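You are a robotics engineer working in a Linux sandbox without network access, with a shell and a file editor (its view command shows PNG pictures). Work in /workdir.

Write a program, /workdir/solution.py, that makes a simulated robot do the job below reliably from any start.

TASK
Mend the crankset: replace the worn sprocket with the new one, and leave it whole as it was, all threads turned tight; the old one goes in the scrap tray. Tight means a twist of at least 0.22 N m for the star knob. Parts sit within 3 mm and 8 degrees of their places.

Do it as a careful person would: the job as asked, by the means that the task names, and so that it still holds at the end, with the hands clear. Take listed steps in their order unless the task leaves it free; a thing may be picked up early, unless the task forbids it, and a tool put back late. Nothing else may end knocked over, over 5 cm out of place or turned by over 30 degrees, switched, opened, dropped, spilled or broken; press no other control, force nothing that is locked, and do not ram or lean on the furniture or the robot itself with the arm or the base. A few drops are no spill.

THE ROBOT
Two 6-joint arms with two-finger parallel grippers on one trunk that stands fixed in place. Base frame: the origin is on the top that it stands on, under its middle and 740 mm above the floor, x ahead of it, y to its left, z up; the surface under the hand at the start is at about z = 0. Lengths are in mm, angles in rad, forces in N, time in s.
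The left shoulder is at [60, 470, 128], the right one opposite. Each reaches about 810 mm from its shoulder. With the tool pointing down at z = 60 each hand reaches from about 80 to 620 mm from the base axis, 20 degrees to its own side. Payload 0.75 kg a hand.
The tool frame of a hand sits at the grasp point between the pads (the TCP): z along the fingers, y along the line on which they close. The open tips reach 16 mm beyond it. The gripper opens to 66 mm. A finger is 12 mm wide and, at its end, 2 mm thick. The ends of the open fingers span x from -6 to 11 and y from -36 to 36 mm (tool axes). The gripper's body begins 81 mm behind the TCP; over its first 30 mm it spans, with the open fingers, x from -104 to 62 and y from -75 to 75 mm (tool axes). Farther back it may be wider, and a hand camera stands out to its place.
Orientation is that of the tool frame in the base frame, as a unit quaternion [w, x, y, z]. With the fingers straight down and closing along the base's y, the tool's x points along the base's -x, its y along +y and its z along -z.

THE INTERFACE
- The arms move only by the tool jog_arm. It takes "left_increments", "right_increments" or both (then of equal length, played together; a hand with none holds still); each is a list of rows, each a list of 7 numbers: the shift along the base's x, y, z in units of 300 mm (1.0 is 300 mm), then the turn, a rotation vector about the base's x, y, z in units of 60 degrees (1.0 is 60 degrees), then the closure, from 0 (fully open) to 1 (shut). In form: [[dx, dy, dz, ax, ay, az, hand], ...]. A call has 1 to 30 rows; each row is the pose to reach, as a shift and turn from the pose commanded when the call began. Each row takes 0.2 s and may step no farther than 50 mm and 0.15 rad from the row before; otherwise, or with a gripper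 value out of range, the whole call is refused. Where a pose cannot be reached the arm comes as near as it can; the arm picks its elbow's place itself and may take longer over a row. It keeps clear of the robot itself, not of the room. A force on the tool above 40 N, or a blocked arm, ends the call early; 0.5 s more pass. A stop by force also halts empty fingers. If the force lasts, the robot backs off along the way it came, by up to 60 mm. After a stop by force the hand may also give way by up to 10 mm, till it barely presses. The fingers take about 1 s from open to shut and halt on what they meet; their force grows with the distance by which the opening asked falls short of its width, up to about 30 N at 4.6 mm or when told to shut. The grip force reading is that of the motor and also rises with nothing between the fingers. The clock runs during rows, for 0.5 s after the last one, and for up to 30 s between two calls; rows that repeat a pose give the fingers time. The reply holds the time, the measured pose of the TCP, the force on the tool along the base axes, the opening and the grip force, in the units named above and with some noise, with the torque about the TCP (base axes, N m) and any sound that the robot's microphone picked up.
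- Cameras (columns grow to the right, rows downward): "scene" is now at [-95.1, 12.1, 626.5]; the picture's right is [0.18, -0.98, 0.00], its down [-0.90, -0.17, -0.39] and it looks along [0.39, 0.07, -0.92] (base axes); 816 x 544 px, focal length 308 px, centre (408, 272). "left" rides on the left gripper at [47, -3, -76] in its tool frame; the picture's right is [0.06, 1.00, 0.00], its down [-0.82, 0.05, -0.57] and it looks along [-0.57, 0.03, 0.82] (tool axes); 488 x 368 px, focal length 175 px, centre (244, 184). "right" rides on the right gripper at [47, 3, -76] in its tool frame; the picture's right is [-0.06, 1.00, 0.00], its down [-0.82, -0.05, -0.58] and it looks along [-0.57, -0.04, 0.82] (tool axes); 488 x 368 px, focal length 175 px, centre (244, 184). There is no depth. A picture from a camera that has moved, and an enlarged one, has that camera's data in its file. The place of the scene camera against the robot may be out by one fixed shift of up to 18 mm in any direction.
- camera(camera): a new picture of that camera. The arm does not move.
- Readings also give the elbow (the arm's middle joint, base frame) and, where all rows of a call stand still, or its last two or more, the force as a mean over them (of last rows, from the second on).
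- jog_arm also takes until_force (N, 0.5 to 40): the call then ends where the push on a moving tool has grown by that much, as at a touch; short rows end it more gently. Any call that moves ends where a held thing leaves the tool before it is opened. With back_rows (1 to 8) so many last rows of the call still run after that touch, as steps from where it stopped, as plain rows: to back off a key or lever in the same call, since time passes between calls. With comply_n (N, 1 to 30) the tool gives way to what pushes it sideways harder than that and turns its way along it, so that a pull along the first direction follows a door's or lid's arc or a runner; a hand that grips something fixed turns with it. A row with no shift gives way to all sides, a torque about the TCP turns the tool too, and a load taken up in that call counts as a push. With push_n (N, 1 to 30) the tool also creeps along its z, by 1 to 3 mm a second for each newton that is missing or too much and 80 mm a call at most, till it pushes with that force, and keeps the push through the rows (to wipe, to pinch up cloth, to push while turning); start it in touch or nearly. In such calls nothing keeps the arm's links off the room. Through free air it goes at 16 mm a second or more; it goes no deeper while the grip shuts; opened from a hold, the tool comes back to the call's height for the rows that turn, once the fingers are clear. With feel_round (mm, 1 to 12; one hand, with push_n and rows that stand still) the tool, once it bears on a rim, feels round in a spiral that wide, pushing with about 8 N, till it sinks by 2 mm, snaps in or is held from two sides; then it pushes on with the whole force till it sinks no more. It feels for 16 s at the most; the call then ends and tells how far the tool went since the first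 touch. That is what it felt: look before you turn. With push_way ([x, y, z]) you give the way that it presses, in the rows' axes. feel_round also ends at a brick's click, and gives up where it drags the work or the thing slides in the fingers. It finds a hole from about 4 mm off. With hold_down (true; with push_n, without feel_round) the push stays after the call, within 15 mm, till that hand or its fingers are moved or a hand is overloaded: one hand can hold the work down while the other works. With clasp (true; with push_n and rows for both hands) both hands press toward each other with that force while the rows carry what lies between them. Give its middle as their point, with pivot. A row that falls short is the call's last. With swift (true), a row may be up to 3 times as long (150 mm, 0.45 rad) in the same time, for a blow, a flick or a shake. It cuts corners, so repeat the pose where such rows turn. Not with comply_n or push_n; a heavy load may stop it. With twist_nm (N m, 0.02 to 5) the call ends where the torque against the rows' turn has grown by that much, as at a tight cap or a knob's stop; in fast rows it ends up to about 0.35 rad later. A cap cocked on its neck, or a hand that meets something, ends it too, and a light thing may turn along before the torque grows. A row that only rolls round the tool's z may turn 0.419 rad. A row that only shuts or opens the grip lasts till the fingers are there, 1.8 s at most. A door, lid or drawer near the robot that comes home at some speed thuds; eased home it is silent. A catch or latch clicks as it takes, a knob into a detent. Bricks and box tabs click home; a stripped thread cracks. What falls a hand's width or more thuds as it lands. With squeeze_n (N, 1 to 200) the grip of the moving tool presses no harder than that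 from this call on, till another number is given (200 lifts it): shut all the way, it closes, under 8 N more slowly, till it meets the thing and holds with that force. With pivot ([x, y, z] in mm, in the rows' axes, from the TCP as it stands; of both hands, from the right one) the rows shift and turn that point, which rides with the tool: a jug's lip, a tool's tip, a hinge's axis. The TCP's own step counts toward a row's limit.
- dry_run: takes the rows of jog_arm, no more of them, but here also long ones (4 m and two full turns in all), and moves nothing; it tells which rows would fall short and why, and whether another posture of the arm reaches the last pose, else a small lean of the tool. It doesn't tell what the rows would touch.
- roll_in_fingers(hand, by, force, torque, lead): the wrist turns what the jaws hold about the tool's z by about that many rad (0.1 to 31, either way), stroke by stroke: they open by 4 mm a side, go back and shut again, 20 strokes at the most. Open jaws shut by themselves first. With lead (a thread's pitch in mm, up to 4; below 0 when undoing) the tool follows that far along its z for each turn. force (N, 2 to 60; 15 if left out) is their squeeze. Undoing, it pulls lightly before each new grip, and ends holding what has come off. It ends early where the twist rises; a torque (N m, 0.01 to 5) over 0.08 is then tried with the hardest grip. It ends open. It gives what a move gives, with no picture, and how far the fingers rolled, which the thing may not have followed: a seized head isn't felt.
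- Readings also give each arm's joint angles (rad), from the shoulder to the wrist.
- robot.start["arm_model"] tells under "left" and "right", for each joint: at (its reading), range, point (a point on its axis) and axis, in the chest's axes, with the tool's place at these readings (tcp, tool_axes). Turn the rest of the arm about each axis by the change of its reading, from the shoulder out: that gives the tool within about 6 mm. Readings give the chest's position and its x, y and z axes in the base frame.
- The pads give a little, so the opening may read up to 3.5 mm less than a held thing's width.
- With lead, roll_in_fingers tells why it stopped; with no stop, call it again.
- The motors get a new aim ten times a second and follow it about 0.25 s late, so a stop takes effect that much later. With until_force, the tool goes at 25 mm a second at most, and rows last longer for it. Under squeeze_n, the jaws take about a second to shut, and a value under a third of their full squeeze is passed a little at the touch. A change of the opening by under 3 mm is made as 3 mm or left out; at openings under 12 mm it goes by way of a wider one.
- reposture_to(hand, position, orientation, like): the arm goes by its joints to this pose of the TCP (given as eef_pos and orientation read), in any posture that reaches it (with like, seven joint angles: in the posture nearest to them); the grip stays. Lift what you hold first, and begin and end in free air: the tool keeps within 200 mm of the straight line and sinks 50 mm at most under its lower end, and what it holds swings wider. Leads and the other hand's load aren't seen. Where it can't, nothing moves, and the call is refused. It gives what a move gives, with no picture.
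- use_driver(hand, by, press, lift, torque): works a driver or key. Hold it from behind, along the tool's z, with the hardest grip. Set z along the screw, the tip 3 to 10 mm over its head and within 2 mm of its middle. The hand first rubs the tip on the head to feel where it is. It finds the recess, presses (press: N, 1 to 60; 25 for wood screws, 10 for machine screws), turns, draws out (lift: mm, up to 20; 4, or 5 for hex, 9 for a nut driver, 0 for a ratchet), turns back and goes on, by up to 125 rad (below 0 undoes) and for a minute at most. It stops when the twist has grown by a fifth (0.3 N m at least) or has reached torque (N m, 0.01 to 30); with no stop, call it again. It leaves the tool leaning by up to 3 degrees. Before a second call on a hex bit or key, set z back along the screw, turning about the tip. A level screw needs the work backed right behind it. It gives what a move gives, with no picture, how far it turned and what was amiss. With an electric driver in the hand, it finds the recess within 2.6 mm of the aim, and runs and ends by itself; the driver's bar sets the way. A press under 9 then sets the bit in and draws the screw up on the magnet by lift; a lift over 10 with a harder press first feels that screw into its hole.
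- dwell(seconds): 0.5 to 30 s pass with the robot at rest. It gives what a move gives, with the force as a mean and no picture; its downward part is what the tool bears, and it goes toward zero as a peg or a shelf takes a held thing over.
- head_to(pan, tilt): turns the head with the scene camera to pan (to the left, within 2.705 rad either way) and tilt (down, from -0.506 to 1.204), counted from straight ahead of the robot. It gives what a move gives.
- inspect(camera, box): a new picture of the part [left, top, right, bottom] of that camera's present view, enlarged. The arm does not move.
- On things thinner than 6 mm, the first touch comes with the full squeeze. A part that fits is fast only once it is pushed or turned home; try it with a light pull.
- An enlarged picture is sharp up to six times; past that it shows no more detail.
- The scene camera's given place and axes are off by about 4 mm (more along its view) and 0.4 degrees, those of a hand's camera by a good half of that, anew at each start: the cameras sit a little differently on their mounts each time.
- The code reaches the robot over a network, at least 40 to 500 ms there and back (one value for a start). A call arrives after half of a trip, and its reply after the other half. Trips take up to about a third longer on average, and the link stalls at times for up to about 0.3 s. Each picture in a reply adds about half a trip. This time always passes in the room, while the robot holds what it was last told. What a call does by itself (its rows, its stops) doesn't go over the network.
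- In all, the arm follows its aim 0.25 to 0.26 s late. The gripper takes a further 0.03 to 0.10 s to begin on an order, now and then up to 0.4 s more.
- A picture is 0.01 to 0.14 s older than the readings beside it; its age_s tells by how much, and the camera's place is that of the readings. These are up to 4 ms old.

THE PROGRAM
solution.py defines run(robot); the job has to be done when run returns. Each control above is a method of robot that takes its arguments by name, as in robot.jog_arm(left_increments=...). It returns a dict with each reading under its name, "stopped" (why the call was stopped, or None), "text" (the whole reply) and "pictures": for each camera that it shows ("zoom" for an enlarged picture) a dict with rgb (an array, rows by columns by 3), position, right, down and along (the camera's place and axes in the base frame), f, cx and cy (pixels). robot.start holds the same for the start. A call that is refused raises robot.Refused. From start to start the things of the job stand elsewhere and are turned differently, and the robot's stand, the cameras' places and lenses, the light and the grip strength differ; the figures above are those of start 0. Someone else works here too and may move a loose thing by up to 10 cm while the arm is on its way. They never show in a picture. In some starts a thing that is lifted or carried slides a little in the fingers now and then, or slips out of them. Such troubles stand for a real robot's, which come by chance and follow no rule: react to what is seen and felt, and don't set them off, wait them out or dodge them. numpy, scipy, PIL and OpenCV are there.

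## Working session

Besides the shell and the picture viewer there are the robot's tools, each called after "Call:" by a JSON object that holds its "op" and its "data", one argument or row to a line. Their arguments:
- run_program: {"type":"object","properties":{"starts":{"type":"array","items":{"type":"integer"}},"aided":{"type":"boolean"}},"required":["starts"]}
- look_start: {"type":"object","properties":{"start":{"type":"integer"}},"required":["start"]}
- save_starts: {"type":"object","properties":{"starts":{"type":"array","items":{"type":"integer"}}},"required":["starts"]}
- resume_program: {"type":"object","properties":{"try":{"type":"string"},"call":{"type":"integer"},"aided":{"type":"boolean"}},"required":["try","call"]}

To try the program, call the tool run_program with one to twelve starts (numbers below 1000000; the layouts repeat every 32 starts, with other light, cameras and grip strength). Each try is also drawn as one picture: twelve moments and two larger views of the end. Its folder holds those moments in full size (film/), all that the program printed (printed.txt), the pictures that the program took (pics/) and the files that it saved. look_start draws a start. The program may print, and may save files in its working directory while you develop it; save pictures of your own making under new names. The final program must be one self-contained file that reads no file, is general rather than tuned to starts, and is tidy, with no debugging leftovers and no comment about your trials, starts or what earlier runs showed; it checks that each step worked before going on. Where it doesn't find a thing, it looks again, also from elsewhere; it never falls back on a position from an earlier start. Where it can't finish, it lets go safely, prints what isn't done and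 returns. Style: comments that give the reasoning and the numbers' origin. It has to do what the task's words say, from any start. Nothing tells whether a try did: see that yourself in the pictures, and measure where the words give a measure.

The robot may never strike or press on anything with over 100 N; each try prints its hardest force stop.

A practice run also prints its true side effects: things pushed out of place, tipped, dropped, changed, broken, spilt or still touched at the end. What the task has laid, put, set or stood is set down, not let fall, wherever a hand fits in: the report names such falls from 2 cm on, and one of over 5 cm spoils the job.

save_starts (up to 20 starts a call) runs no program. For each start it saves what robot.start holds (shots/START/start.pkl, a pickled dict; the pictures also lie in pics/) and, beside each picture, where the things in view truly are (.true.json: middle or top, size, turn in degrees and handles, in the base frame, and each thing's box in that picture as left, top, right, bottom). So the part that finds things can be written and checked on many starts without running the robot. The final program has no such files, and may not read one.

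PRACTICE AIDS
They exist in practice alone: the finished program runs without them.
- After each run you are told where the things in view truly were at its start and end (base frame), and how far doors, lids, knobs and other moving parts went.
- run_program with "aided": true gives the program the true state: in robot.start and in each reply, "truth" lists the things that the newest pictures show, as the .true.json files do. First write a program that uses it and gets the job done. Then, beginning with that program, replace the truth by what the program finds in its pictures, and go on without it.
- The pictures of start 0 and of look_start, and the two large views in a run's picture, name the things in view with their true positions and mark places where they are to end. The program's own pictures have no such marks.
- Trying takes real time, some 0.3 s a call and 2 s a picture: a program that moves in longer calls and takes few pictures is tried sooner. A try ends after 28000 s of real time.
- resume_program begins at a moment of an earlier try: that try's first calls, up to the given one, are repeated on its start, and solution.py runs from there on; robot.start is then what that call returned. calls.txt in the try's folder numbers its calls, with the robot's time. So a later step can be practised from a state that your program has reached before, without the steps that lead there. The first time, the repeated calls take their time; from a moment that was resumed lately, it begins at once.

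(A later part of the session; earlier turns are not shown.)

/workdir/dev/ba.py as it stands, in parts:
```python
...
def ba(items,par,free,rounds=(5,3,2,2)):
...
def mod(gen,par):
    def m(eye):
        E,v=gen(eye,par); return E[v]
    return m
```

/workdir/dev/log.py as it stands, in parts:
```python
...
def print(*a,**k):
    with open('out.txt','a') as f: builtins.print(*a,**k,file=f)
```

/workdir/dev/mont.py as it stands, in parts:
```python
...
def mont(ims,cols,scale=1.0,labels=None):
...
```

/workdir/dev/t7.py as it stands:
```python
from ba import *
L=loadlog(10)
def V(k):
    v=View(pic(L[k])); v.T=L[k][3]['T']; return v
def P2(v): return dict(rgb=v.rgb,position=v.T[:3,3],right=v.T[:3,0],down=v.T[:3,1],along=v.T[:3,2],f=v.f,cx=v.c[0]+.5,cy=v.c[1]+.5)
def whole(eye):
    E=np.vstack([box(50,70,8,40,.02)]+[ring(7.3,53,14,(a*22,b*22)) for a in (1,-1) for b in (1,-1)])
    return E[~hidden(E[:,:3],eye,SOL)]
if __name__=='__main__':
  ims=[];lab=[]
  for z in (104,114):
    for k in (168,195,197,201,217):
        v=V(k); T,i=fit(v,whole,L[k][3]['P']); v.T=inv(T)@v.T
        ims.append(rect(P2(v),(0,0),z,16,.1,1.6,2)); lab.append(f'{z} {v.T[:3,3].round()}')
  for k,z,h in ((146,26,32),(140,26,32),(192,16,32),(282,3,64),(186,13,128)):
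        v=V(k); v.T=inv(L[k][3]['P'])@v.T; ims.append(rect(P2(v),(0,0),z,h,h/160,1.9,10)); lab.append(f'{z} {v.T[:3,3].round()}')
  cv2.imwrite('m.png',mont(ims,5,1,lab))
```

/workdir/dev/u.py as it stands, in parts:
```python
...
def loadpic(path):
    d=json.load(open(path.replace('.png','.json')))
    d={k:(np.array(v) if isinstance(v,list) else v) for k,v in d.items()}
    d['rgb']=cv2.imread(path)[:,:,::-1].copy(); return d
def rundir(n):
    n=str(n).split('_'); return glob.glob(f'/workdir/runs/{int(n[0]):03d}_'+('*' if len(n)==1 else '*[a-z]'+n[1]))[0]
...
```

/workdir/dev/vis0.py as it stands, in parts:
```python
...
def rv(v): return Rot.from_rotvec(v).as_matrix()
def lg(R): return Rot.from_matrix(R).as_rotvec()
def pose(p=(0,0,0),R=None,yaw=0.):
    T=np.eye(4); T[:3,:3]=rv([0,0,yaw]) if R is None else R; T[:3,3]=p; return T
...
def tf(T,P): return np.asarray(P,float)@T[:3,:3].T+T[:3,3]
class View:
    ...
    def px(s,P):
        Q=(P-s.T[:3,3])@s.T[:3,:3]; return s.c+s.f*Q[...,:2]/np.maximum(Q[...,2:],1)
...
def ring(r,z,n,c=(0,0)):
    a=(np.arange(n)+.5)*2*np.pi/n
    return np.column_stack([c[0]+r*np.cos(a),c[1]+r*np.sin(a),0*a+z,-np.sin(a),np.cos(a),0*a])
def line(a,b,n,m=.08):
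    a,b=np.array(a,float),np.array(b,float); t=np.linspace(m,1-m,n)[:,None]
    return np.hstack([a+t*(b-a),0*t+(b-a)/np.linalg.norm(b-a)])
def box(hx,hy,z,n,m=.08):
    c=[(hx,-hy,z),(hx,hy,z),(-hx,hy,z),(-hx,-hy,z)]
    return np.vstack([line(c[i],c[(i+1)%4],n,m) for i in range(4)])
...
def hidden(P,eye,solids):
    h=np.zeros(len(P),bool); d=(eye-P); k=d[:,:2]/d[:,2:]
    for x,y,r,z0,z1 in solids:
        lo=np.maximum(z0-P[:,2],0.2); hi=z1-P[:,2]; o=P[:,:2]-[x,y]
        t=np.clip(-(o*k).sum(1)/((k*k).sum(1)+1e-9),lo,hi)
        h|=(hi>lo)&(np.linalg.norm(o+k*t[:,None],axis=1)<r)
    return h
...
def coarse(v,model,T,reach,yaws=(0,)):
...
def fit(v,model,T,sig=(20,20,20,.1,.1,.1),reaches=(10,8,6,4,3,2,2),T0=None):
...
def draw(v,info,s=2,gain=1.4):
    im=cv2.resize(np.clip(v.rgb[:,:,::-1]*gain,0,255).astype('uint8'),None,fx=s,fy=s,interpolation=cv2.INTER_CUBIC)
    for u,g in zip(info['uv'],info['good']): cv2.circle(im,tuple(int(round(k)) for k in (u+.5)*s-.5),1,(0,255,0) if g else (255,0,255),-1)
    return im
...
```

View /workdir/dev/m.png

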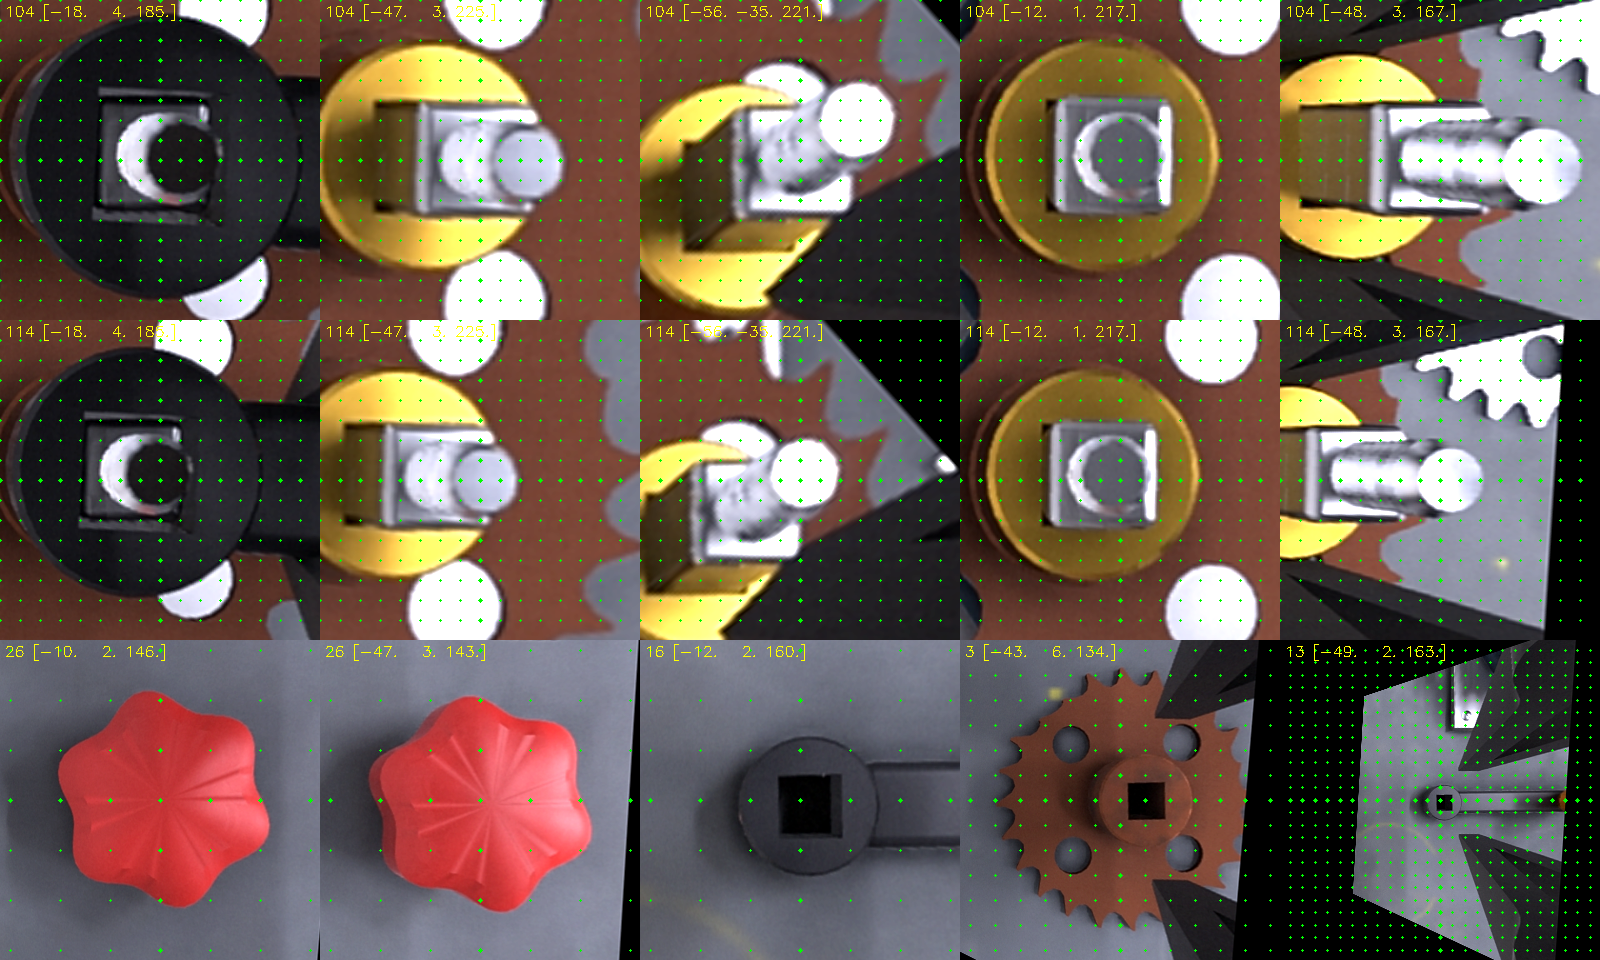

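```bash
cd /workdir/dev; cat > t8.py <<'E'
from t7 import *
def polar(r,a):
    x=lambda a:np.column_stack([r(a)*np.cos(a),r(a)*np.sin(a),0*a]); t=x(a+1e-4)-x(a-1e-4)
    return np.hstack([x(a),t/np.linalg.norm(t,axis=1,keepdims=True)])
def sil(eye,E,prof):
    n=np.column_stack([E[:,4],-E[:,3]]); ins,z=np.array(prof,float).T
    k=((((E[:,:2]-eye[:2])*n).sum(1)[:,None]-ins)/(eye[2]-z)).argmax(1)
    return np.column_stack([E[:,:2]-n*ins[k,None],z[k],E[:,3:]])
def thru(eye,E,h,z):
    t=(z-E[:,2])/(eye[2]-E[:,2]); return (abs(E[:,:2]+t[:,None]*(eye[:2]-E[:,:2]))<h-.4).all(1)
def cat(*a): return np.vstack([x[0] if type(x)==tuple else x for x in a]),np.concatenate([x[1] if type(x)==tuple else np.ones(len(x),bool) for x in a])
def spacer(eye,p):
    B=box(p['h'],p['h'],0,8,.15)
    return cat(box(p['h'],p['h'],18,10,.15),(B,thru(eye,B,p['h'],18)),sil(eye,ring(p['r'],0,48),[(p['c'],0),(0,p['c']),(0,18-p['c']),(p['c'],18)]))
def knob(eye,p):
    O=polar(lambda a:p['r']+p['a']*np.cos(6*a)+p['b']*np.cos(12*a),np.arange(90)*2*np.pi/90)
    return cat(sil(eye,O,[(p['i0'],p['z0']-2),(0,p['z0']),(0,p['z1']),(p['i1'],p['z1']+1.5)]))
def crank(eye,p):
    B=box(p['h'],p['h'],0,8,.15); R=sil(eye,ring(p['r'],0,48),[(.6,0),(0,.6),(0,15.4),(.6,16)])
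    S=sil(eye,np.vstack([line((18,-p['w'],0),(85,-p['w'],0),16),line((85,p['w'],0),(18,p['w'],0),16)]),[(0,p['z0']),(0,p['z1'])])
    return cat(box(p['h'],p['h'],16,10,.15),(B,thru(eye,B,p['h'],16)),R,S)
def worn(eye,p):
    H=np.vstack([sil(eye,ring(p['rh'],0,20,(a*p['d'],b*p['d']))*[1,1,1,-1,-1,1],[(0,0),(0,p['t'])]) for a in (1,-1) for b in (1,-1)])
    return cat((H,~hidden(H[:,:3],eye,[(0,0,17,0,21)])),box(p['h'],p['h'],21,10,.15),ring(p['r'],20.6,40))
def new(eye,p):
    a=(np.arange(24)[:,None]+np.array([-.26,-.17,0,.17,.26,.5])).ravel()*np.pi/12
    r=lambda a:np.interp(abs((a*12/np.pi+.5)%1-.5),[0,p['u0'],p['u1'],.5],[p['r1'],p['r1'],p['r2'],p['r0']])
    return cat(worn(eye,p),sil(eye,polar(r,a),[(0,0),(0,p['t'])]))
def blind(v,k):
    if k is None: return
    g=L[k][3]['gap']/2-.7; m=np.zeros(v.rgb.shape[:2],'uint8')
    for s in (1,-1):
        P=np.array([(7,s*g,17),(7,s*(g+6),17),(17,s*(g+27),-33),(17,s*90,-40),(-28,s*90,-50),(-29,s*(g+7),-50),(-3.5,s*g,17)])
        cv2.fillPoly(m,[np.round(v.px(tf(L[k][3]['H'],P))).astype('i')],1)
    old=v.inside; h,w=m.shape
    v.inside=lambda uv:old(uv)&(m[np.clip(uv[:,1],0,h-1).astype(int),np.clip(uv[:,0],0,w-1).astype(int)]==0)
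ims=[]
def go(gen,par,free,ks):
    items=[]
    for k,T in ks:
        v=V(k) if k else View(loadpic(rundir(4)+'/pics/006_zoom.png')); blind(v,k); m=mod(gen,par); T1=coarse(v,m,T,25 if k else 70,np.radians([-3,0,3])); T1,i=fit(v,m,T1,sig=[9,9,9,.02,.02,.1],reaches=(6,4,3,2)); items.append([v,gen,T1,np.array([9,9,2,.005,.005,.1] if k else [30,30,30,.005,.005,.1]),T])
        if k==173: items[-1][3]=np.array([9,9,9,.1,.1,.1])
    par=ba(items,par,free,(4,3,2,2))
    for j,it in enumerate(items):
        T,i=fit(it[0],mod(gen,par),it[2],reaches=(2,2)); print('  ',round(i['q'],2),T[:3,3]-it[4][:3,3],np.degrees(lg(T[:3,:3]@it[4][:3,:3].T)))
        if j in (0,len(items)-1): ims.append(draw(it[0],i,1)[:368,:488])
d=np.radians
go(spacer,dict(h=6.4,r=13,c=.6),['h','c'],[(k,pose((145,-281,0),yaw=d(-82))) for k in (237,239,241,243)]+[(224,pose((148,-138,170)))])
go(knob,dict(r=20.3,a=1.7,b=0,z0=17,z1=25,i0=2,i1=1),['r','a','b','z0','z1','i1'],[(k,pose((216,-272,0),yaw=d(-49+30))) for k in (140,142,144,146)]+[(k,pose((148,-139,105))) for k in (11,13,15,17) if L[k][0]=='inspect']+[(129,pose((148,-139,170),yaw=d(-20)))])
go(crank,dict(h=6.4,r=14,w=9,z0=4,z1=12),['h','w','z1'],[(k,pose((210,-9,0),yaw=d(-179))) for k in (186,188,190,192)]+[(173,pose((148,-139,177),yaw=np.pi)@pose(R=rv([0,.17,0])))])
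go(worn,dict(h=6.4,r=15.7,d=21.92,rh=7.4,t=3),['h','r','rh','t'],[(k,pose((292,-364,0))) for k in (282,)]+[(269,pose((148,-138,168)))])
go(new,dict(h=6.4,r=15.7,d=21.92,rh=7.4,t=3,u0=.08,u1=.35,r1=52,r2=46,r0=45),['h','r','rh','t','u0','u1','r1','r0'],[(None,pose((19,-202,0),yaw=d(-49)))])
cv2.imwrite('m.png',mont(ims,3))
E
python3 t8.py
```

```text
{'h': 6.27, 'c': 0.98} med 0.05850027913188706
   0.93 [-1.301  3.121  0.851] [ 0.376 -0.207 -0.412]
   0.96 [-0.748  2.527  0.468] [ 0.837 -0.845 -0.457]
   0.96 [-0.241  3.874  1.17 ] [-0.28  -0.431 -0.319]
   0.96 [-1.001  1.994  2.101] [ 0.284  0.097 -0.487]
   0.95 [-0.319  0.406  1.604] [-0.029  0.584 -0.377]
{'r': 20.09, 'a': 1.73, 'b': 0.0, 'z0': 14.74, 'z1': 26.21, 'i1': 1.13} med 0.03752782430684159
   0.99 [-2.039  3.469 -0.068] [ 0.24   1.608 -0.921]
   0.97 [-1.633  2.912  0.135] [ 0.553  0.502 -0.93 ]
   0.98 [-0.905  4.556 -0.294] [ 1.186  0.179 -1.509]
   1.0 [-1.459  2.639  0.361] [ 0.627  0.75  -0.821]
   0.94 [ 3.287 -2.397 -0.854] [-0.047 -0.308  1.059]
   0.97 [ 1.453 -2.319 -0.025] [-0.293  1.002  0.065]
   0.96 [ 1.603 -1.462  1.212] [-0.399  1.257  0.186]
   0.97 [-0.734  0.492  0.329] [ 0.083  0.099 -0.818]
   0.95 [-2.511  1.267 -0.934] [ 0.199 -0.166 -0.501]
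{'h': 6.32, 'w': 8.51, 'z1': 13.62} med 0.07739195934987264
   0.79 [-3.327  1.849 -0.509] [-0.291 -1.301 -0.825]
   0.85 [-5.214  0.611 -4.407] [ 1.017 -0.499 -1.32 ]
   0.93 [-2.248  3.582 -1.258] [-0.197 -2.676 -1.006]
   0.85 [-2.674  0.945  0.915] [-0.    -1.24  -0.927]
   0.89 [-0.374  1.971 -6.309] [ 0.121  0.425 -0.779]
{'h': 6.31, 'r': 16.05, 'rh': 7.54, 't': 3.24} med 0.06830026761117551
   0.91 [-0.454  3.088  0.891] [ 0.047 -0.048  0.2  ]
   0.88 [0.23  0.774 2.244] [ 0.401  0.017 -0.493]
{'h': 6.33, 'r': 15.19, 'rh': 7.54, 't': 2.98, 'u0': 0.04, 'u1': 0.29, 'r1': 51.97, 'r0': 44.93} med 0.0989724710216723
   0.8 [  0.227 -10.117  12.145] [-0.112 -0.106  0.289]
```

View /workdir/dev/m.png

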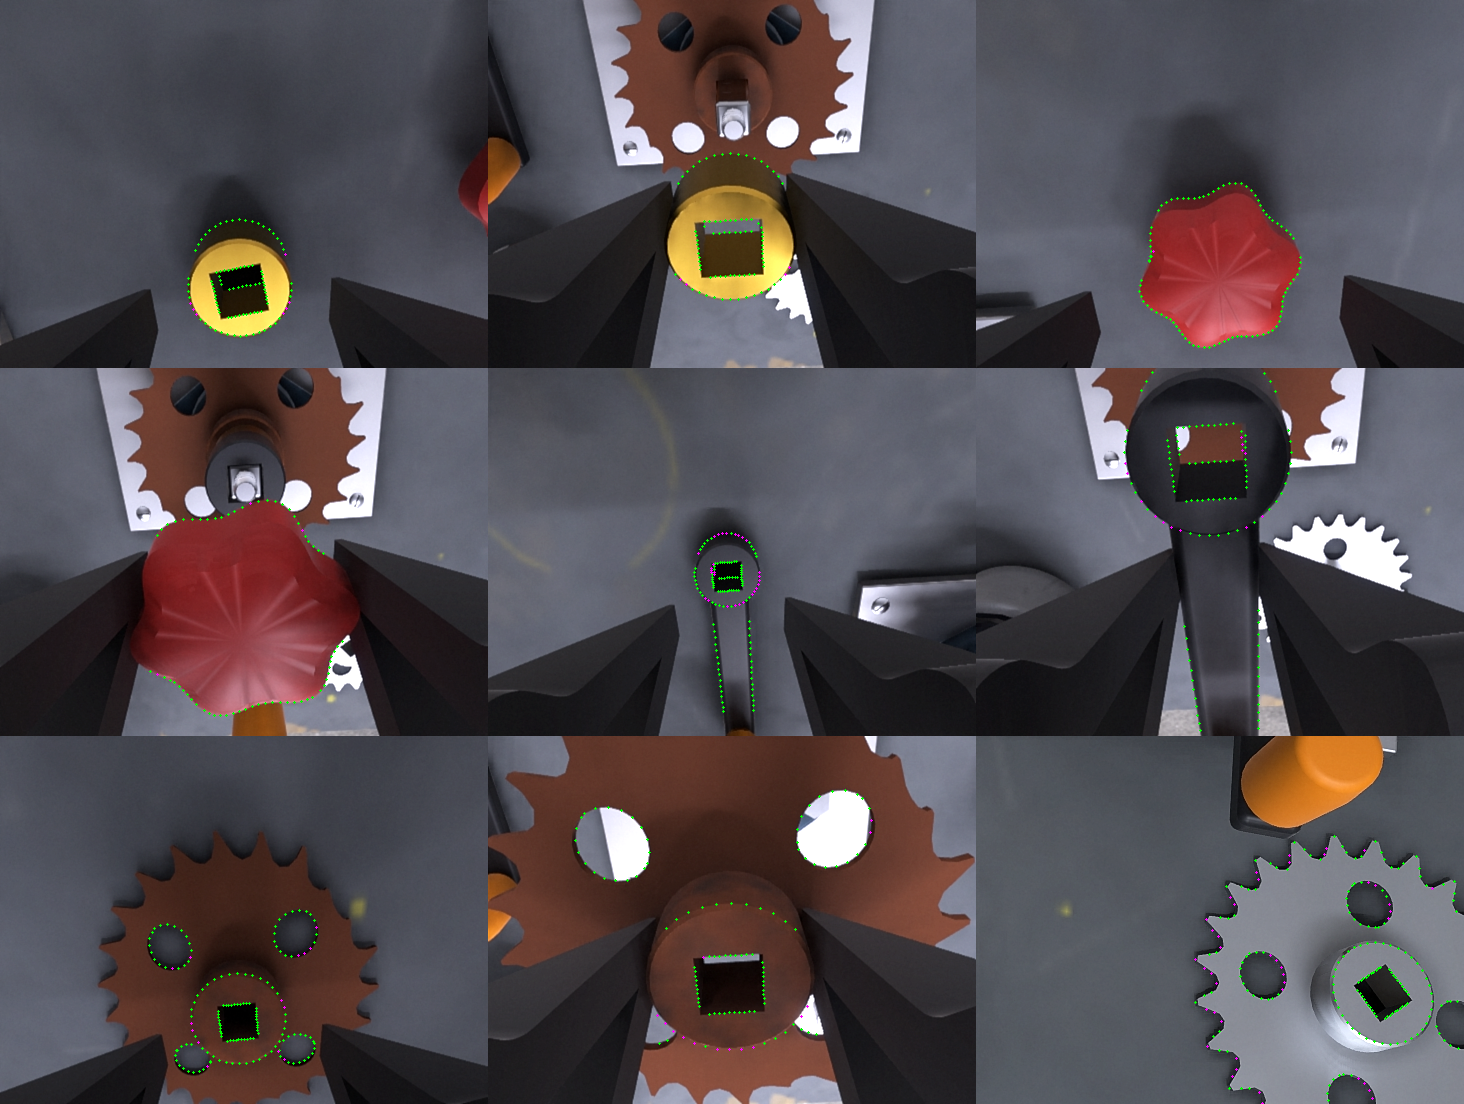

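```bash
cd /workdir && ls dev runs && cat dev/vis0.py dev/log.py
```

```text
dev:
a.png
arm0.py
ba.py
cal.pkl
e1.py
e2.py
e3.py
e4.py
e5.py
lib0.py
log.py
m.png
mont.py
t1.py
t2.py
t3.py
t4.py
t5.py
t6.py
t7.py
t8.py
u.py
vis0.py

runs:
002_start1
004_start0
005_start0
006_start1
006_start4
006_start5
006_start8
007_start0
007_start1
007_start4
008_start0
008_start1
009_start0
010_start0
import numpy as np, cv2
from scipy.spatial.transform import Rotation as Rot
def rv(v): return Rot.from_rotvec(v).as_matrix()
def lg(R): return Rot.from_matrix(R).as_rotvec()
def pose(p=(0,0,0),R=None,yaw=0.):
    T=np.eye(4); T[:3,:3]=rv([0,0,yaw]) if R is None else R; T[:3,3]=p; return T
inv=np.linalg.inv
def tf(T,P): return np.asarray(P,float)@T[:3,:3].T+T[:3,3]
class View:
    def __init__(s,p,fix=None):
        s.rgb=p['rgb']; s.f=p['f']; s.c=np.array([p['cx'],p['cy']])-.5
        U,_,V=np.linalg.svd(np.column_stack([p['right'],p['down'],p['along']]))
        s.T=pose(p['position'],U@V)
        if fix is not None: s.T=fix@s.T
        s.im=cv2.GaussianBlur(np.sqrt(s.rgb.astype('f')+4),(0,0),1.0)
    def px(s,P):
        Q=(P-s.T[:3,3])@s.T[:3,:3]; return s.c+s.f*Q[...,:2]/np.maximum(Q[...,2:],1)
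    def at(s,uv):
        uv=uv.astype('f'); sh=uv.shape[:-1]; uv=uv.reshape(sh[0],-1,2)
        return cv2.remap(s.im,uv[...,0],uv[...,1],cv2.INTER_LINEAR,borderMode=cv2.BORDER_REPLICATE).reshape(*sh,3)
    def inside(s,uv,m=3):
        h,w=s.rgb.shape[:2]; return (uv[...,0]>m)&(uv[...,0]<w-m)&(uv[...,1]>m)&(uv[...,1]<h-m)
def ring(r,z,n,c=(0,0)):
    a=(np.arange(n)+.5)*2*np.pi/n
    return np.column_stack([c[0]+r*np.cos(a),c[1]+r*np.sin(a),0*a+z,-np.sin(a),np.cos(a),0*a])
def line(a,b,n,m=.08):
    a,b=np.array(a,float),np.array(b,float); t=np.linspace(m,1-m,n)[:,None]
    return np.hstack([a+t*(b-a),0*t+(b-a)/np.linalg.norm(b-a)])
def box(hx,hy,z,n,m=.08):
    c=[(hx,-hy,z),(hx,hy,z),(-hx,hy,z),(-hx,-hy,z)]
    return np.vstack([line(c[i],c[(i+1)%4],n,m) for i in range(4)])
def flanks(eye,r,z0,z1,n,c=(0,0)):
    d=eye[:2]-c; D=np.linalg.norm(d); a=np.arctan2(d[1],d[0]); b=np.arccos(min(1,r/D)); o=[]
    for s in (1,-1):
        x,y=c[0]+r*np.cos(a+s*b),c[1]+r*np.sin(a+s*b); o.append(line((x,y,(z0,z1)[s<0]),(x,y,(z1,z0)[s<0]),n))
    return np.vstack(o)
def hidden(P,eye,solids):
    h=np.zeros(len(P),bool); d=(eye-P); k=d[:,:2]/d[:,2:]
    for x,y,r,z0,z1 in solids:
        lo=np.maximum(z0-P[:,2],0.2); hi=z1-P[:,2]; o=P[:,:2]-[x,y]
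        t=np.clip(-(o*k).sum(1)/((k*k).sum(1)+1e-9),lo,hi)
        h|=(hi>lo)&(np.linalg.norm(o+k*t[:,None],axis=1)<r)
    return h
def project(v,T,E):
    P=tf(T,E[:,:3]); uv=v.px(P); t=v.px(P+.1*E[:,3:6]@T[:3,:3].T)-uv; t/=np.linalg.norm(t,axis=1,keepdims=True)+1e-12
    return P,uv,np.column_stack([t[:,1],-t[:,0]]),t
def edges_near(v,uv,n,t,reach,thr=.12):
    s=np.arange(-reach-1,reach+1.01,.5)
    pr=sum(v.at(uv[:,None]+s[:,None]*n[:,None]+k*t[:,None]) for k in (-1.5,0,1.5))/3
    g=np.linalg.norm(pr[:,2:]-pr[:,:-2],axis=2); s=s[2:-2]
    a,b,c=g[:,:-2],g[:,1:-1],g[:,2:]
    sc=np.where((b>=a)&(b>=c)&(b>thr),np.sqrt(b)*np.exp(-(s/reach)**2),0)
    i=sc.argmax(1); k=np.arange(len(i)); a,b,c=a[k,i],b[k,i],c[k,i]
    return s[i]+.25*(c-a)/np.maximum(2*b-a-c,1e-6)*(sc[k,i]>0), np.where(sc[k,i]>0,b,0)
def coarse(v,model,T,reach,yaws=(0,)):
    gx=cv2.Sobel(v.im,-1,1,0)/8; gy=cv2.Sobel(v.im,-1,0,1)/8
    G=[]
    for a in np.arange(8)*np.pi/8:
        g=np.linalg.norm(gx*np.cos(a)+gy*np.sin(a),axis=2)-.7*np.linalg.norm(-gx*np.sin(a)+gy*np.cos(a),axis=2)
        G.append(np.pad(cv2.GaussianBlur(cv2.dilate(np.clip(g,0,.6).astype('f'),np.ones((3,3))),(0,0),1.5),reach))
    best=(-1,); E=model(tf(inv(T),v.T[:3,3]))
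    for y in yaws:
      for sc in (.95,1,1.05):
        U=T@pose(yaw=y); U[:3,3]=v.T[:3,3]+sc*(U[:3,3]-v.T[:3,3]); P,uv,n,t=project(v,U,E); ok=v.inside(uv)
        acc=np.zeros((2*reach+1,)*2,'f')
        for (x,yy),b in zip(np.round(uv[ok]).astype(int),np.round(np.arctan2(n[ok,1],n[ok,0])*8/np.pi).astype(int)%8):
            acc+=G[b][yy:yy+2*reach+1,x:x+2*reach+1]
        j,i=np.unravel_index(acc.argmax(),acc.shape)
        if acc.max()>best[0]: best=(acc.max(),U,np.array([i,j])-reach,P[ok].mean(0))
    _,U,d,m=best; U[:3,3]+=v.T[:3,:2]@d*((m-v.T[:3,3])@v.T[:3,2])/v.f
    return U
def fit(v,model,T,sig=(20,20,20,.1,.1,.1),reaches=(10,8,6,4,3,2,2),T0=None):
    T=T.copy(); T0=T.copy() if T0 is None else T0; W=np.diag(1/np.square(sig))
    for reach in reaches:
        E=model(tf(inv(T),v.T[:3,3])); P,uv,n,t=project(v,T,E); ok=v.inside(uv); E,uv,n,t=E[ok],uv[ok],n[ok],t[ok]
        d,g=edges_near(v,uv,n,t,reach); tgt=uv+d[:,None]*n
        for it in range(4):
            P=tf(T,E[:,:3]); u=v.px(P); r=((tgt-u)*n).sum(1)
            Jt=np.column_stack([((v.px(P+.01*e)-u)*n).sum(1)/.01 for e in np.eye(3)])
            J=np.hstack([Jt,np.cross(P-T[:3,3],Jt)])
            w=np.minimum(g/.4,1)/(1+(r/(reach*.3))**2)**2/(reach*.5)**2
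            x0=np.r_[T0[:3,3]-T[:3,3],lg(T0[:3,:3]@T[:3,:3].T)]
            H=J.T@(J*w[:,None])+W; x=np.linalg.solve(H,J.T@(w*r)+W@x0)
            T[:3,3]+=x[:3]; T[:3,:3]=rv(x[3:])@T[:3,:3]
    good=(g>0)&(abs(r)<1)
    return T,dict(q=good.mean(),uv=u,good=good,r=r,E=E,tgt=tgt,n=n,g=g,cov=inv(H))
def draw(v,info,s=2,gain=1.4):
    im=cv2.resize(np.clip(v.rgb[:,:,::-1]*gain,0,255).astype('uint8'),None,fx=s,fy=s,interpolation=cv2.INTER_CUBIC)
    for u,g in zip(info['uv'],info['good']): cv2.circle(im,tuple(int(round(k)) for k in (u+.5)*s-.5),1,(0,255,0) if g else (255,0,255),-1)
    return im
SOL=[(0,0,53,50,53),(0,0,16,53,105),(0,0,23,115,133),(100,0,12,100,155)]+[(x,0,11,92,103) for x in range(10,111,8)]+[(0,0,30,8,36),(0,34,14,8,22),(0,-34,14,8,22)]
def whole(eye,hx=50,hy=65,hz=8,rh=31,zs=53):
    E=np.vstack([box(hx,hy,hz,40,.02)]+[ring(7.4,zs,14,(a*rh/2**.5,b*rh/2**.5)) for a in (1,-1) for b in (1,-1)])
    return E[~hidden(E[:,:3],eye,SOL)]
import pickle
LOG=[]
class Logged:
    def __init__(s,r):
        s.r=r; s.start=r.start; s.Refused=r.Refused; s.add('start',{},r.start)
    def add(s,n,k,r):
        q={a:b for a,b in r.items() if a!='pictures'}
        q['pictures']={c:{a:(b if a!='rgb' else cv2.imencode('.png',b)[1]) for a,b in p.items()} for c,p in r.get('pictures',{}).items()}
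        LOG.append((n,k,q,{}))
    def __getattr__(s,n):
        f=getattr(s.r,n)
        def g(**k):
            r=f(**k); s.add(n,k,r); return r
        return g
def save(): pickle.dump(LOG,open('log.pkl','wb'))
np.set_printoptions(suppress=True,linewidth=170,precision=2)

import builtins
def print(*a,**k):
    with open('out.txt','a') as f: builtins.print(*a,**k,file=f)
```

```bash
cd /workdir && cat dev/arm0.py dev/e5.py
```

```text
from scipy.optimize import least_squares
JOINTS=[0,1,3,4,5,6]
def down(yaw): return rv([0,0,yaw])@np.diag([-1.,1,-1])
class Arm:
    def __init__(s,robot,side):
        s.robot=robot; s.side=side; st=robot.start; m=st['arm_model'][side]
        chest=np.array(st['chest position'])
        s.axis=np.array(m['axis'])[JOINTS]; s.axis/=np.linalg.norm(s.axis,axis=1,keepdims=True)
        s.point=np.array(m['point'])[JOINTS]+chest; s.q0=np.array(m['at'])[JOINTS]; s.range=np.array(m['range'])[JOINTS]
        U,_,V=np.linalg.svd(np.array(m['tool_axes']).T); s.T0=pose(m['tcp']+chest,U@V)
        s.mount=inv(s.T0)@View(st['pictures'][side]).T
        s.x=np.zeros(14); s.obs=[]; s.trim=np.eye(4); s.tip=np.zeros(3)
        s.read(st); s.qc=s.q.copy(); s.g=0.
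        s.w=np.array([.0025,.0135,.009,.0035,.006,.002]); s.lo=-s.w; s.hi=s.w.copy()
    def fk(s,q,jac=False):
        T=np.eye(4); A=[]; P=[]
        for R,a,p in zip(rv(s.axis*(q-s.q0)[:,None]),s.axis,s.point):
            A.append(T[:3,:3]@a); P.append(tf(T,p)); T=T@pose(p-R@p,R)
        T=T@s.T0
        return (T,np.vstack([np.cross(A,T[:3,3]-np.array(P)).T,np.array(A).T])) if jac else T
    def ik(s,T,q):
        q=q.copy()
        for _ in range(30):
            F,J=s.fk(q,True); e=np.r_[T[:3,3]-F[:3,3],lg(T[:3,:3]@F[:3,:3].T)]
            d=np.linalg.lstsq(J,e,rcond=None)[0]; q+=d*min(1,.3/(abs(d).max()+1e-12))
            if abs(d).max()<1e-6: break
        return q
    def read(s,r):
        s.last=r; w,x,y,z=r[s.side+'_orientation']
        s.q=s.ik(pose(r[s.side+'_eef_pos'],Rot.from_quat([x,y,z,w]).as_matrix()),np.array(r[s.side+'_joint angles'])[JOINTS])
        s.F=np.array(r.get(s.side+'_mean force',r[s.side+'_wrist_force'])); s.M=np.array(r[s.side+'_wrist_torque']); s.gap=r[s.side+'_finger_gap']; return r
    def dq(s,q,x):
        d=x[:6].copy(); d[1:3]+=x[12:14]*(np.linalg.norm((s.fk(q)[:3,3]-s.point[0])[:2])-280)/300; return d
    def hand(s,q=None):
        q=s.q if q is None else q
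        return s.trim@s.fk(q+s.dq(q,s.x))@pose(s.tip)
    def joints(s,H,q):
        q=s.ik(inv(s.trim)@H@pose(-s.tip),q); return q-s.dq(q-s.x[:6],s.x)
    def cam(s,q,x): return s.fk(q+s.dq(q,x))@pose(x[6:9])@s.mount@pose(R=rv(x[9:12]))
    def look(s,box=(122,0,366,184)):
        v=View(s.robot.inspect(camera=s.side,box=list(box))['pictures']['zoom'])
        v.q=s.ik(v.T@inv(s.mount),s.q); v.T=s.trim@s.cam(v.q,s.x); LOG[-1][3].update(T=v.T.copy(),H=s.hand(v.q),gap=s.gap,x=s.x.copy()); return v
    def calibrate(s,W0):
        def res(y):
            W=pose(y[14:17])@W0@pose(yaw=y[17]); o=[]
            for q,C in s.obs:
                E=inv(W)@s.cam(q,y)@C; a=[0,0,80]; o.append(np.r_[tf(E,a)-a,lg(E[:3,:3])*120]/.25)
            return np.r_[np.ravel(o),(y-np.r_[np.zeros(6),s.seat,np.zeros(9)])/np.r_[.015,.01,.01,.03,.02,.06,.4,.2,.5,.004,.004,.004,.01,.01,15,15,2,.02]]
        y=least_squares(res,np.r_[s.x,0,0,0,0],x_scale='jac').x; s.x=y[:14]
        return pose(y[14:17])@W0@pose(yaw=y[17])
    def send(s,qs,**k):
        for i in range(0,len(qs),30):
            C=s.fk(s.qc); rows=[]
            for q in qs[i:i+30]:
                T=s.fk(q); rows.append([*map(float,np.r_[(T[:3,3]-C[:3,3])/300,lg(T[:3,:3]@C[:3,:3].T)*3/np.pi]),s.g])
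            s.qc=q.copy(); r=s.read(s.robot.jog_arm(**{s.side+'_increments':rows},**k))
            if r['stopped']: print('STOP',r['stopped']); s.qc=s.q.copy(); break
        return r
    def move(s,H,step=25,astep=.1,hold=2,turn=None,**k):
        A=s.hand(); w=lg(H[:3,:3]@A[:3,:3].T) if turn is None else np.array([0,0,turn]); d=H[:3,3]-A[:3,3]
        n=int(max(1,np.ceil(np.linalg.norm(d)/step),np.ceil(np.linalg.norm(w)/astep))); qs=[]; q=s.q; lag=s.qc-s.q
        for i in range(1,n+1):
            q1=s.joints(pose(A[:3,3]+d*i/n,rv(w*i/n)@A[:3,:3]),q); lag=np.clip(lag+8*(q1-q),s.lo,s.hi); q=q1; qs.append(q+lag)
        if n>20: s.send(qs[:n//2],**k); qs=qs[n//2:]
        return s.send(qs+[qs[-1]]*hold,**k)
    def step(s,want,learn=True):
        q0=s.q.copy(); tol=.0003
        lag=np.where(want>tol,s.hi,np.where(want<-tol,s.lo,s.qc-q0-want))
        a=s.qc.copy(); qc=q0+want+lag; s.send([(a+qc)/2]+[qc]*3)
        d=s.q-q0; e=s.qc-s.q; th=np.array([.001,.002,.002,.003,.002,.003])
        if learn:
            s.hi=np.where((want>tol)&((d>th)|(e>s.hi)),np.where(e>s.hi,e,(e+s.hi)/2),s.hi); s.lo=np.where((want<-tol)&((d<-th)|(e<s.lo)),np.where(e<s.lo,e,(e+s.lo)/2),s.lo)
    def reach(s,H,tol=.8,n=5,**k):
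        s.move(H,**k)
        for i in range(n):
            e=s.err(H)
            if np.hypot(*e[:2])<tol and abs(e[2])<1.5*tol and abs(e[3:]).max()<tol: break
            want=s.joints(H,s.q)-s.q; want[abs(want)<np.array([0,.003,.003,.004,0,.003])]=0; J=s.fk(s.q,True)[1]
            want[[0,4]]+=np.linalg.solve(J[:2,[0,4]],(H[:3,3]-s.hand(s.q+want)[:3,3])[:2]); s.step(want)
        print('  reach',i,s.err(H).round(1))
    def shake(s,n=13):
        amp=np.array([.008,.025,.018,.012,.016,.008]); c=s.qc.copy()
        s.send([c+amp*(-1)**k*(1-k/n) for k in range(n) for _ in (0,1)]+[c]*2)
    def err(s,H):
        A=s.hand(); return np.r_[A[:3,3]-H[:3,3],np.degrees(lg(A[:3,:3]@H[:3,:3].T))]
    def grip(s,g,n=2,**k):
        s.g=float(g); return s.send([s.qc]*n,**k)
def whole(eye):
    E=np.vstack([box(50,70,8,40,.02)]+[ring(7.3,53,14,(a*22,b*22)) for a in (1,-1) for b in (1,-1)])
    return E[~hidden(E[:,:3],eye,SOL)]
def begin(robot):
    c=np.array([t for t in robot.start['truth'] if t['name']=='star knob'][0]['centre']); c[2]=0
    side='left' if c[1]>0 else 'right'; y0=0 if side=='left' else np.pi; sg=1 if side=='left' else -1
    a=Arm(robot,side); W=W0=pose(c,yaw=y0)
    a.move(pose([c[0]+60,sg*280,310],down(y0)),turn=y0)
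    A=[];B=[]
    for y in (-1.05,1.05):
        a.move(W@pose([0,0,200],down(y))); a.shake(); C=a.fk(a.qc)[:3,:3]; A.append(np.hstack([C[:2,:2],np.eye(2)])); B.append(lg(a.fk(a.q)[:3,:3]@C.T)[:2])
    d=np.linalg.solve(np.vstack(A),np.ravel(B)); a.qc=a.ik(a.fk(a.qc)@pose(R=rv([d[0],d[1],0])),a.qc); b=a.qc-a.q; a.lo=b-a.w; a.hi=b+a.w; print('sync',d*1e3,b*1e3)
    a.move(W@pose([0,0,240],down(0))); v=a.look((152,110,336,248)); v.T=a.mount; m=lambda e:fingers(a.gap)
    T,i=fit(v,m,coarse(v,m,np.eye(4),30),sig=[5,5,5,.001,.001,.001],reaches=(6,4,3,2,2)); a.seat=-T[:3,3]; a.x[6:9]=a.seat; print('seat',a.seat,i['q'])
    for p,y in [([0,0,240],0),([0,0,190],.7),([20,-30,200],-.7),([0,0,170],0)]:
        a.move(W@pose(p,down(y)),hold=4); v=a.look()
        T=coarse(v,whole,W,60,np.radians([-6,-3,0,3,6] if not a.obs else [0])); T,i=fit(v,whole,T); a.obs.append((v.q,inv(v.T)@T)); W=a.calibrate(W0)
    print('cal',i['q'],np.degrees(a.x[:6]),a.x[6:9],W[:3,3])
    return a,W

def fingers(gap):
    o=[]; g=gap/2
    for s in (1,-1):
        o+=[line((6,s*(g+4.7),16),(10.1,s*(g+13.2),-4),16),line((6,s*g,16),(-3.1,s*g,16),12),line((-3.1,s*g,16),(-10.8,s*(g+2.2),-4),16)]
    return np.vstack(o)
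def tr(r,name):
    return [(t['centre'],t['yaw'],t['tilt']) for t in r.get('truth',[]) if t['name']==name and 'centre' in t]
def shake(a,H,amp=np.array([.008,.016,.016,.03,.03,.015]),n=13):
    c=a.joints(H,a.q)+a.off
    a.send([c+amp*(-1)**k*(1-k/n) for k in range(n) for _ in (0,1)]+[c]*2)
def stroke(a,q6,g):
    n=int(np.ceil(abs(q6-a.qc[5])/.3)); q=a.qc.copy(); q[5]=q6; b=a.qc.copy(); a.send([b+(q-b)*min(1,i/n) for i in range(1,n+2)])
def views(a,P,z,name,box=(152,40,336,178)):
    for p,y in [([0,0,0],0),([-20,0,0],.8),([-25,15,10],-.8),([35,0,0],0)]:
        a.move(P@pose([0,0,z])@pose(p,down(y)),hold=4); a.look(box if p[0]<30 else (box[0],0,box[2],box[3]-box[1])); LOG[-1][3].update(name=name,P=P)
HELD=(152,80,336,218)
def put(a,P,z,name):
    H=a.hand(); a.move(P@pose([0,0,H[2,3]],down(0))); a.reach(P@pose([0,0,z+6],down(0)),step=15); H=P@pose([0,0,z-2],down(0)); a.move(H,step=2); print('put',a.err(H),a.F,a.gap)
    a.grip(max(0,1-(a.gap+14)/66)); a.move(P@pose([0,0,z+50],down(0)),step=10)
def take(a,W,x,z,w,name):
    a.g=1-(w+16)/66; H=a.hand(); H[2,3]=190; a.move(H); a.move(W@pose([x,0,190],down(0))); a.reach(W@pose([x,0,z+30],down(0)),step=15); H=W@pose([x,0,z],down(0)); a.reach(H,step=6)
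    a.grip(1,4); print('grip',name,a.gap,a.err(H),a.F); a.look((122,40,366,224)); LOG[-1][3].update(name=name+' on',P=W)
    for zz in range(z+12,z+(125-{'crank':89,'spacer':71,'worn':50}[name])+12,12):
        H=W@pose([x,0,zz],down(0)); a.move(H,step=3); print('   up',a.err(H).round(1),a.F,a.gap)
    a.move(W@pose([x,0,190],down(0)),step=10); a.look(HELD); LOG[-1][3].update(name=name+' held',P=W); print([t for t in LOG[-1][2]['truth'] if name in t['name']]); a.robot.camera(camera=a.side)
def run(robot):
    robot=Logged(robot)
    try:
        a,W=begin(robot); sg=np.sign(a.axis[5,2])
        a.grip(.2); z=126
        H=W@pose([0,0,z],down(-np.pi/3)); a.reach(pose([0,0,35])@H); a.reach(H,step=8); q6=a.qc[5]
        for k in range(40):
            a.grip(1); stroke(a,q6+sg*2*np.pi/3,1); z+=1.25/3; print(k,a.gap,a.err(W@pose([0,0,z],down(np.pi/3))).round(1),a.F,a.M)
            if k>15:
                b=a.qc.copy(); z0=a.hand()[2,3]; a.move(pose([0,0,4])@a.hand(),step=2); print('  pull',a.hand()[2,3]-z0,a.F)
                if a.hand()[2,3]-z0>2.2: break
                a.send([b,b])
            a.grip(.2); stroke(a,q6,0)
            if k%3==2: a.reach(W@pose([0,0,z],down(-np.pi/3)))
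        a.look(HELD); print(tr(LOG[-1][2],'star knob'))
        a.move(pose([0,0,25])@a.hand(),step=4); a.move(W@pose([0,0,190],down(0)),hold=4); a.look(HELD); LOG[-1][3].update(name='knob held',P=W); print(tr(LOG[-1][2],'star knob'),a.gap)
        P=W@pose([-70,130,0]); put(a,P,22,'knob'); views(a,P,65,'knob')
        a.move(pose([0,0,130])@a.hand()); views(a,W,185,'stage1',(122,10,366,194))
        take(a,W,30,105,18,'crank'); P=W@pose([-60,-130,0]); put(a,P@pose([30,0,0]),16,'crank'); views(a,P,90,'crank',(122,30,366,214))
        a.move(pose([0,0,100])@a.hand()); views(a,W,150,'stage2',(122,0,366,184))
        take(a,W,0,90,26,'spacer'); P=W@pose([0,140,0]); put(a,P,19,'spacer'); views(a,P,50,'spacer')
        a.move(pose([0,0,130])@a.hand()); views(a,W,150,'stage3',(122,0,366,184))
        take(a,W,0,72,32,'worn'); P=W@pose([-150,220,0]); put(a,P,22,'worn'); views(a,P,60,'worn',(122,0,366,184))
        a.move(pose([0,0,130])@a.hand()); views(a,W,145,'stage4',(122,0,366,184))
        a.move(W@pose([-110,0,90],down(0))@pose([0,0,-60])); a.move(W@pose([-110,0,60],down(0)),hold=4); a.look((122,120,366,304)); LOG[-1][3].update(name='stage4',P=W); a.move(pose([0,0,130])@a.hand())
        P=W@pose([131,62,0]); a.move(P@pose([0,0,180],down(0))); views(a,P@pose(yaw=.4),80,'new',(122,0,366,184))
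    finally: save()
```

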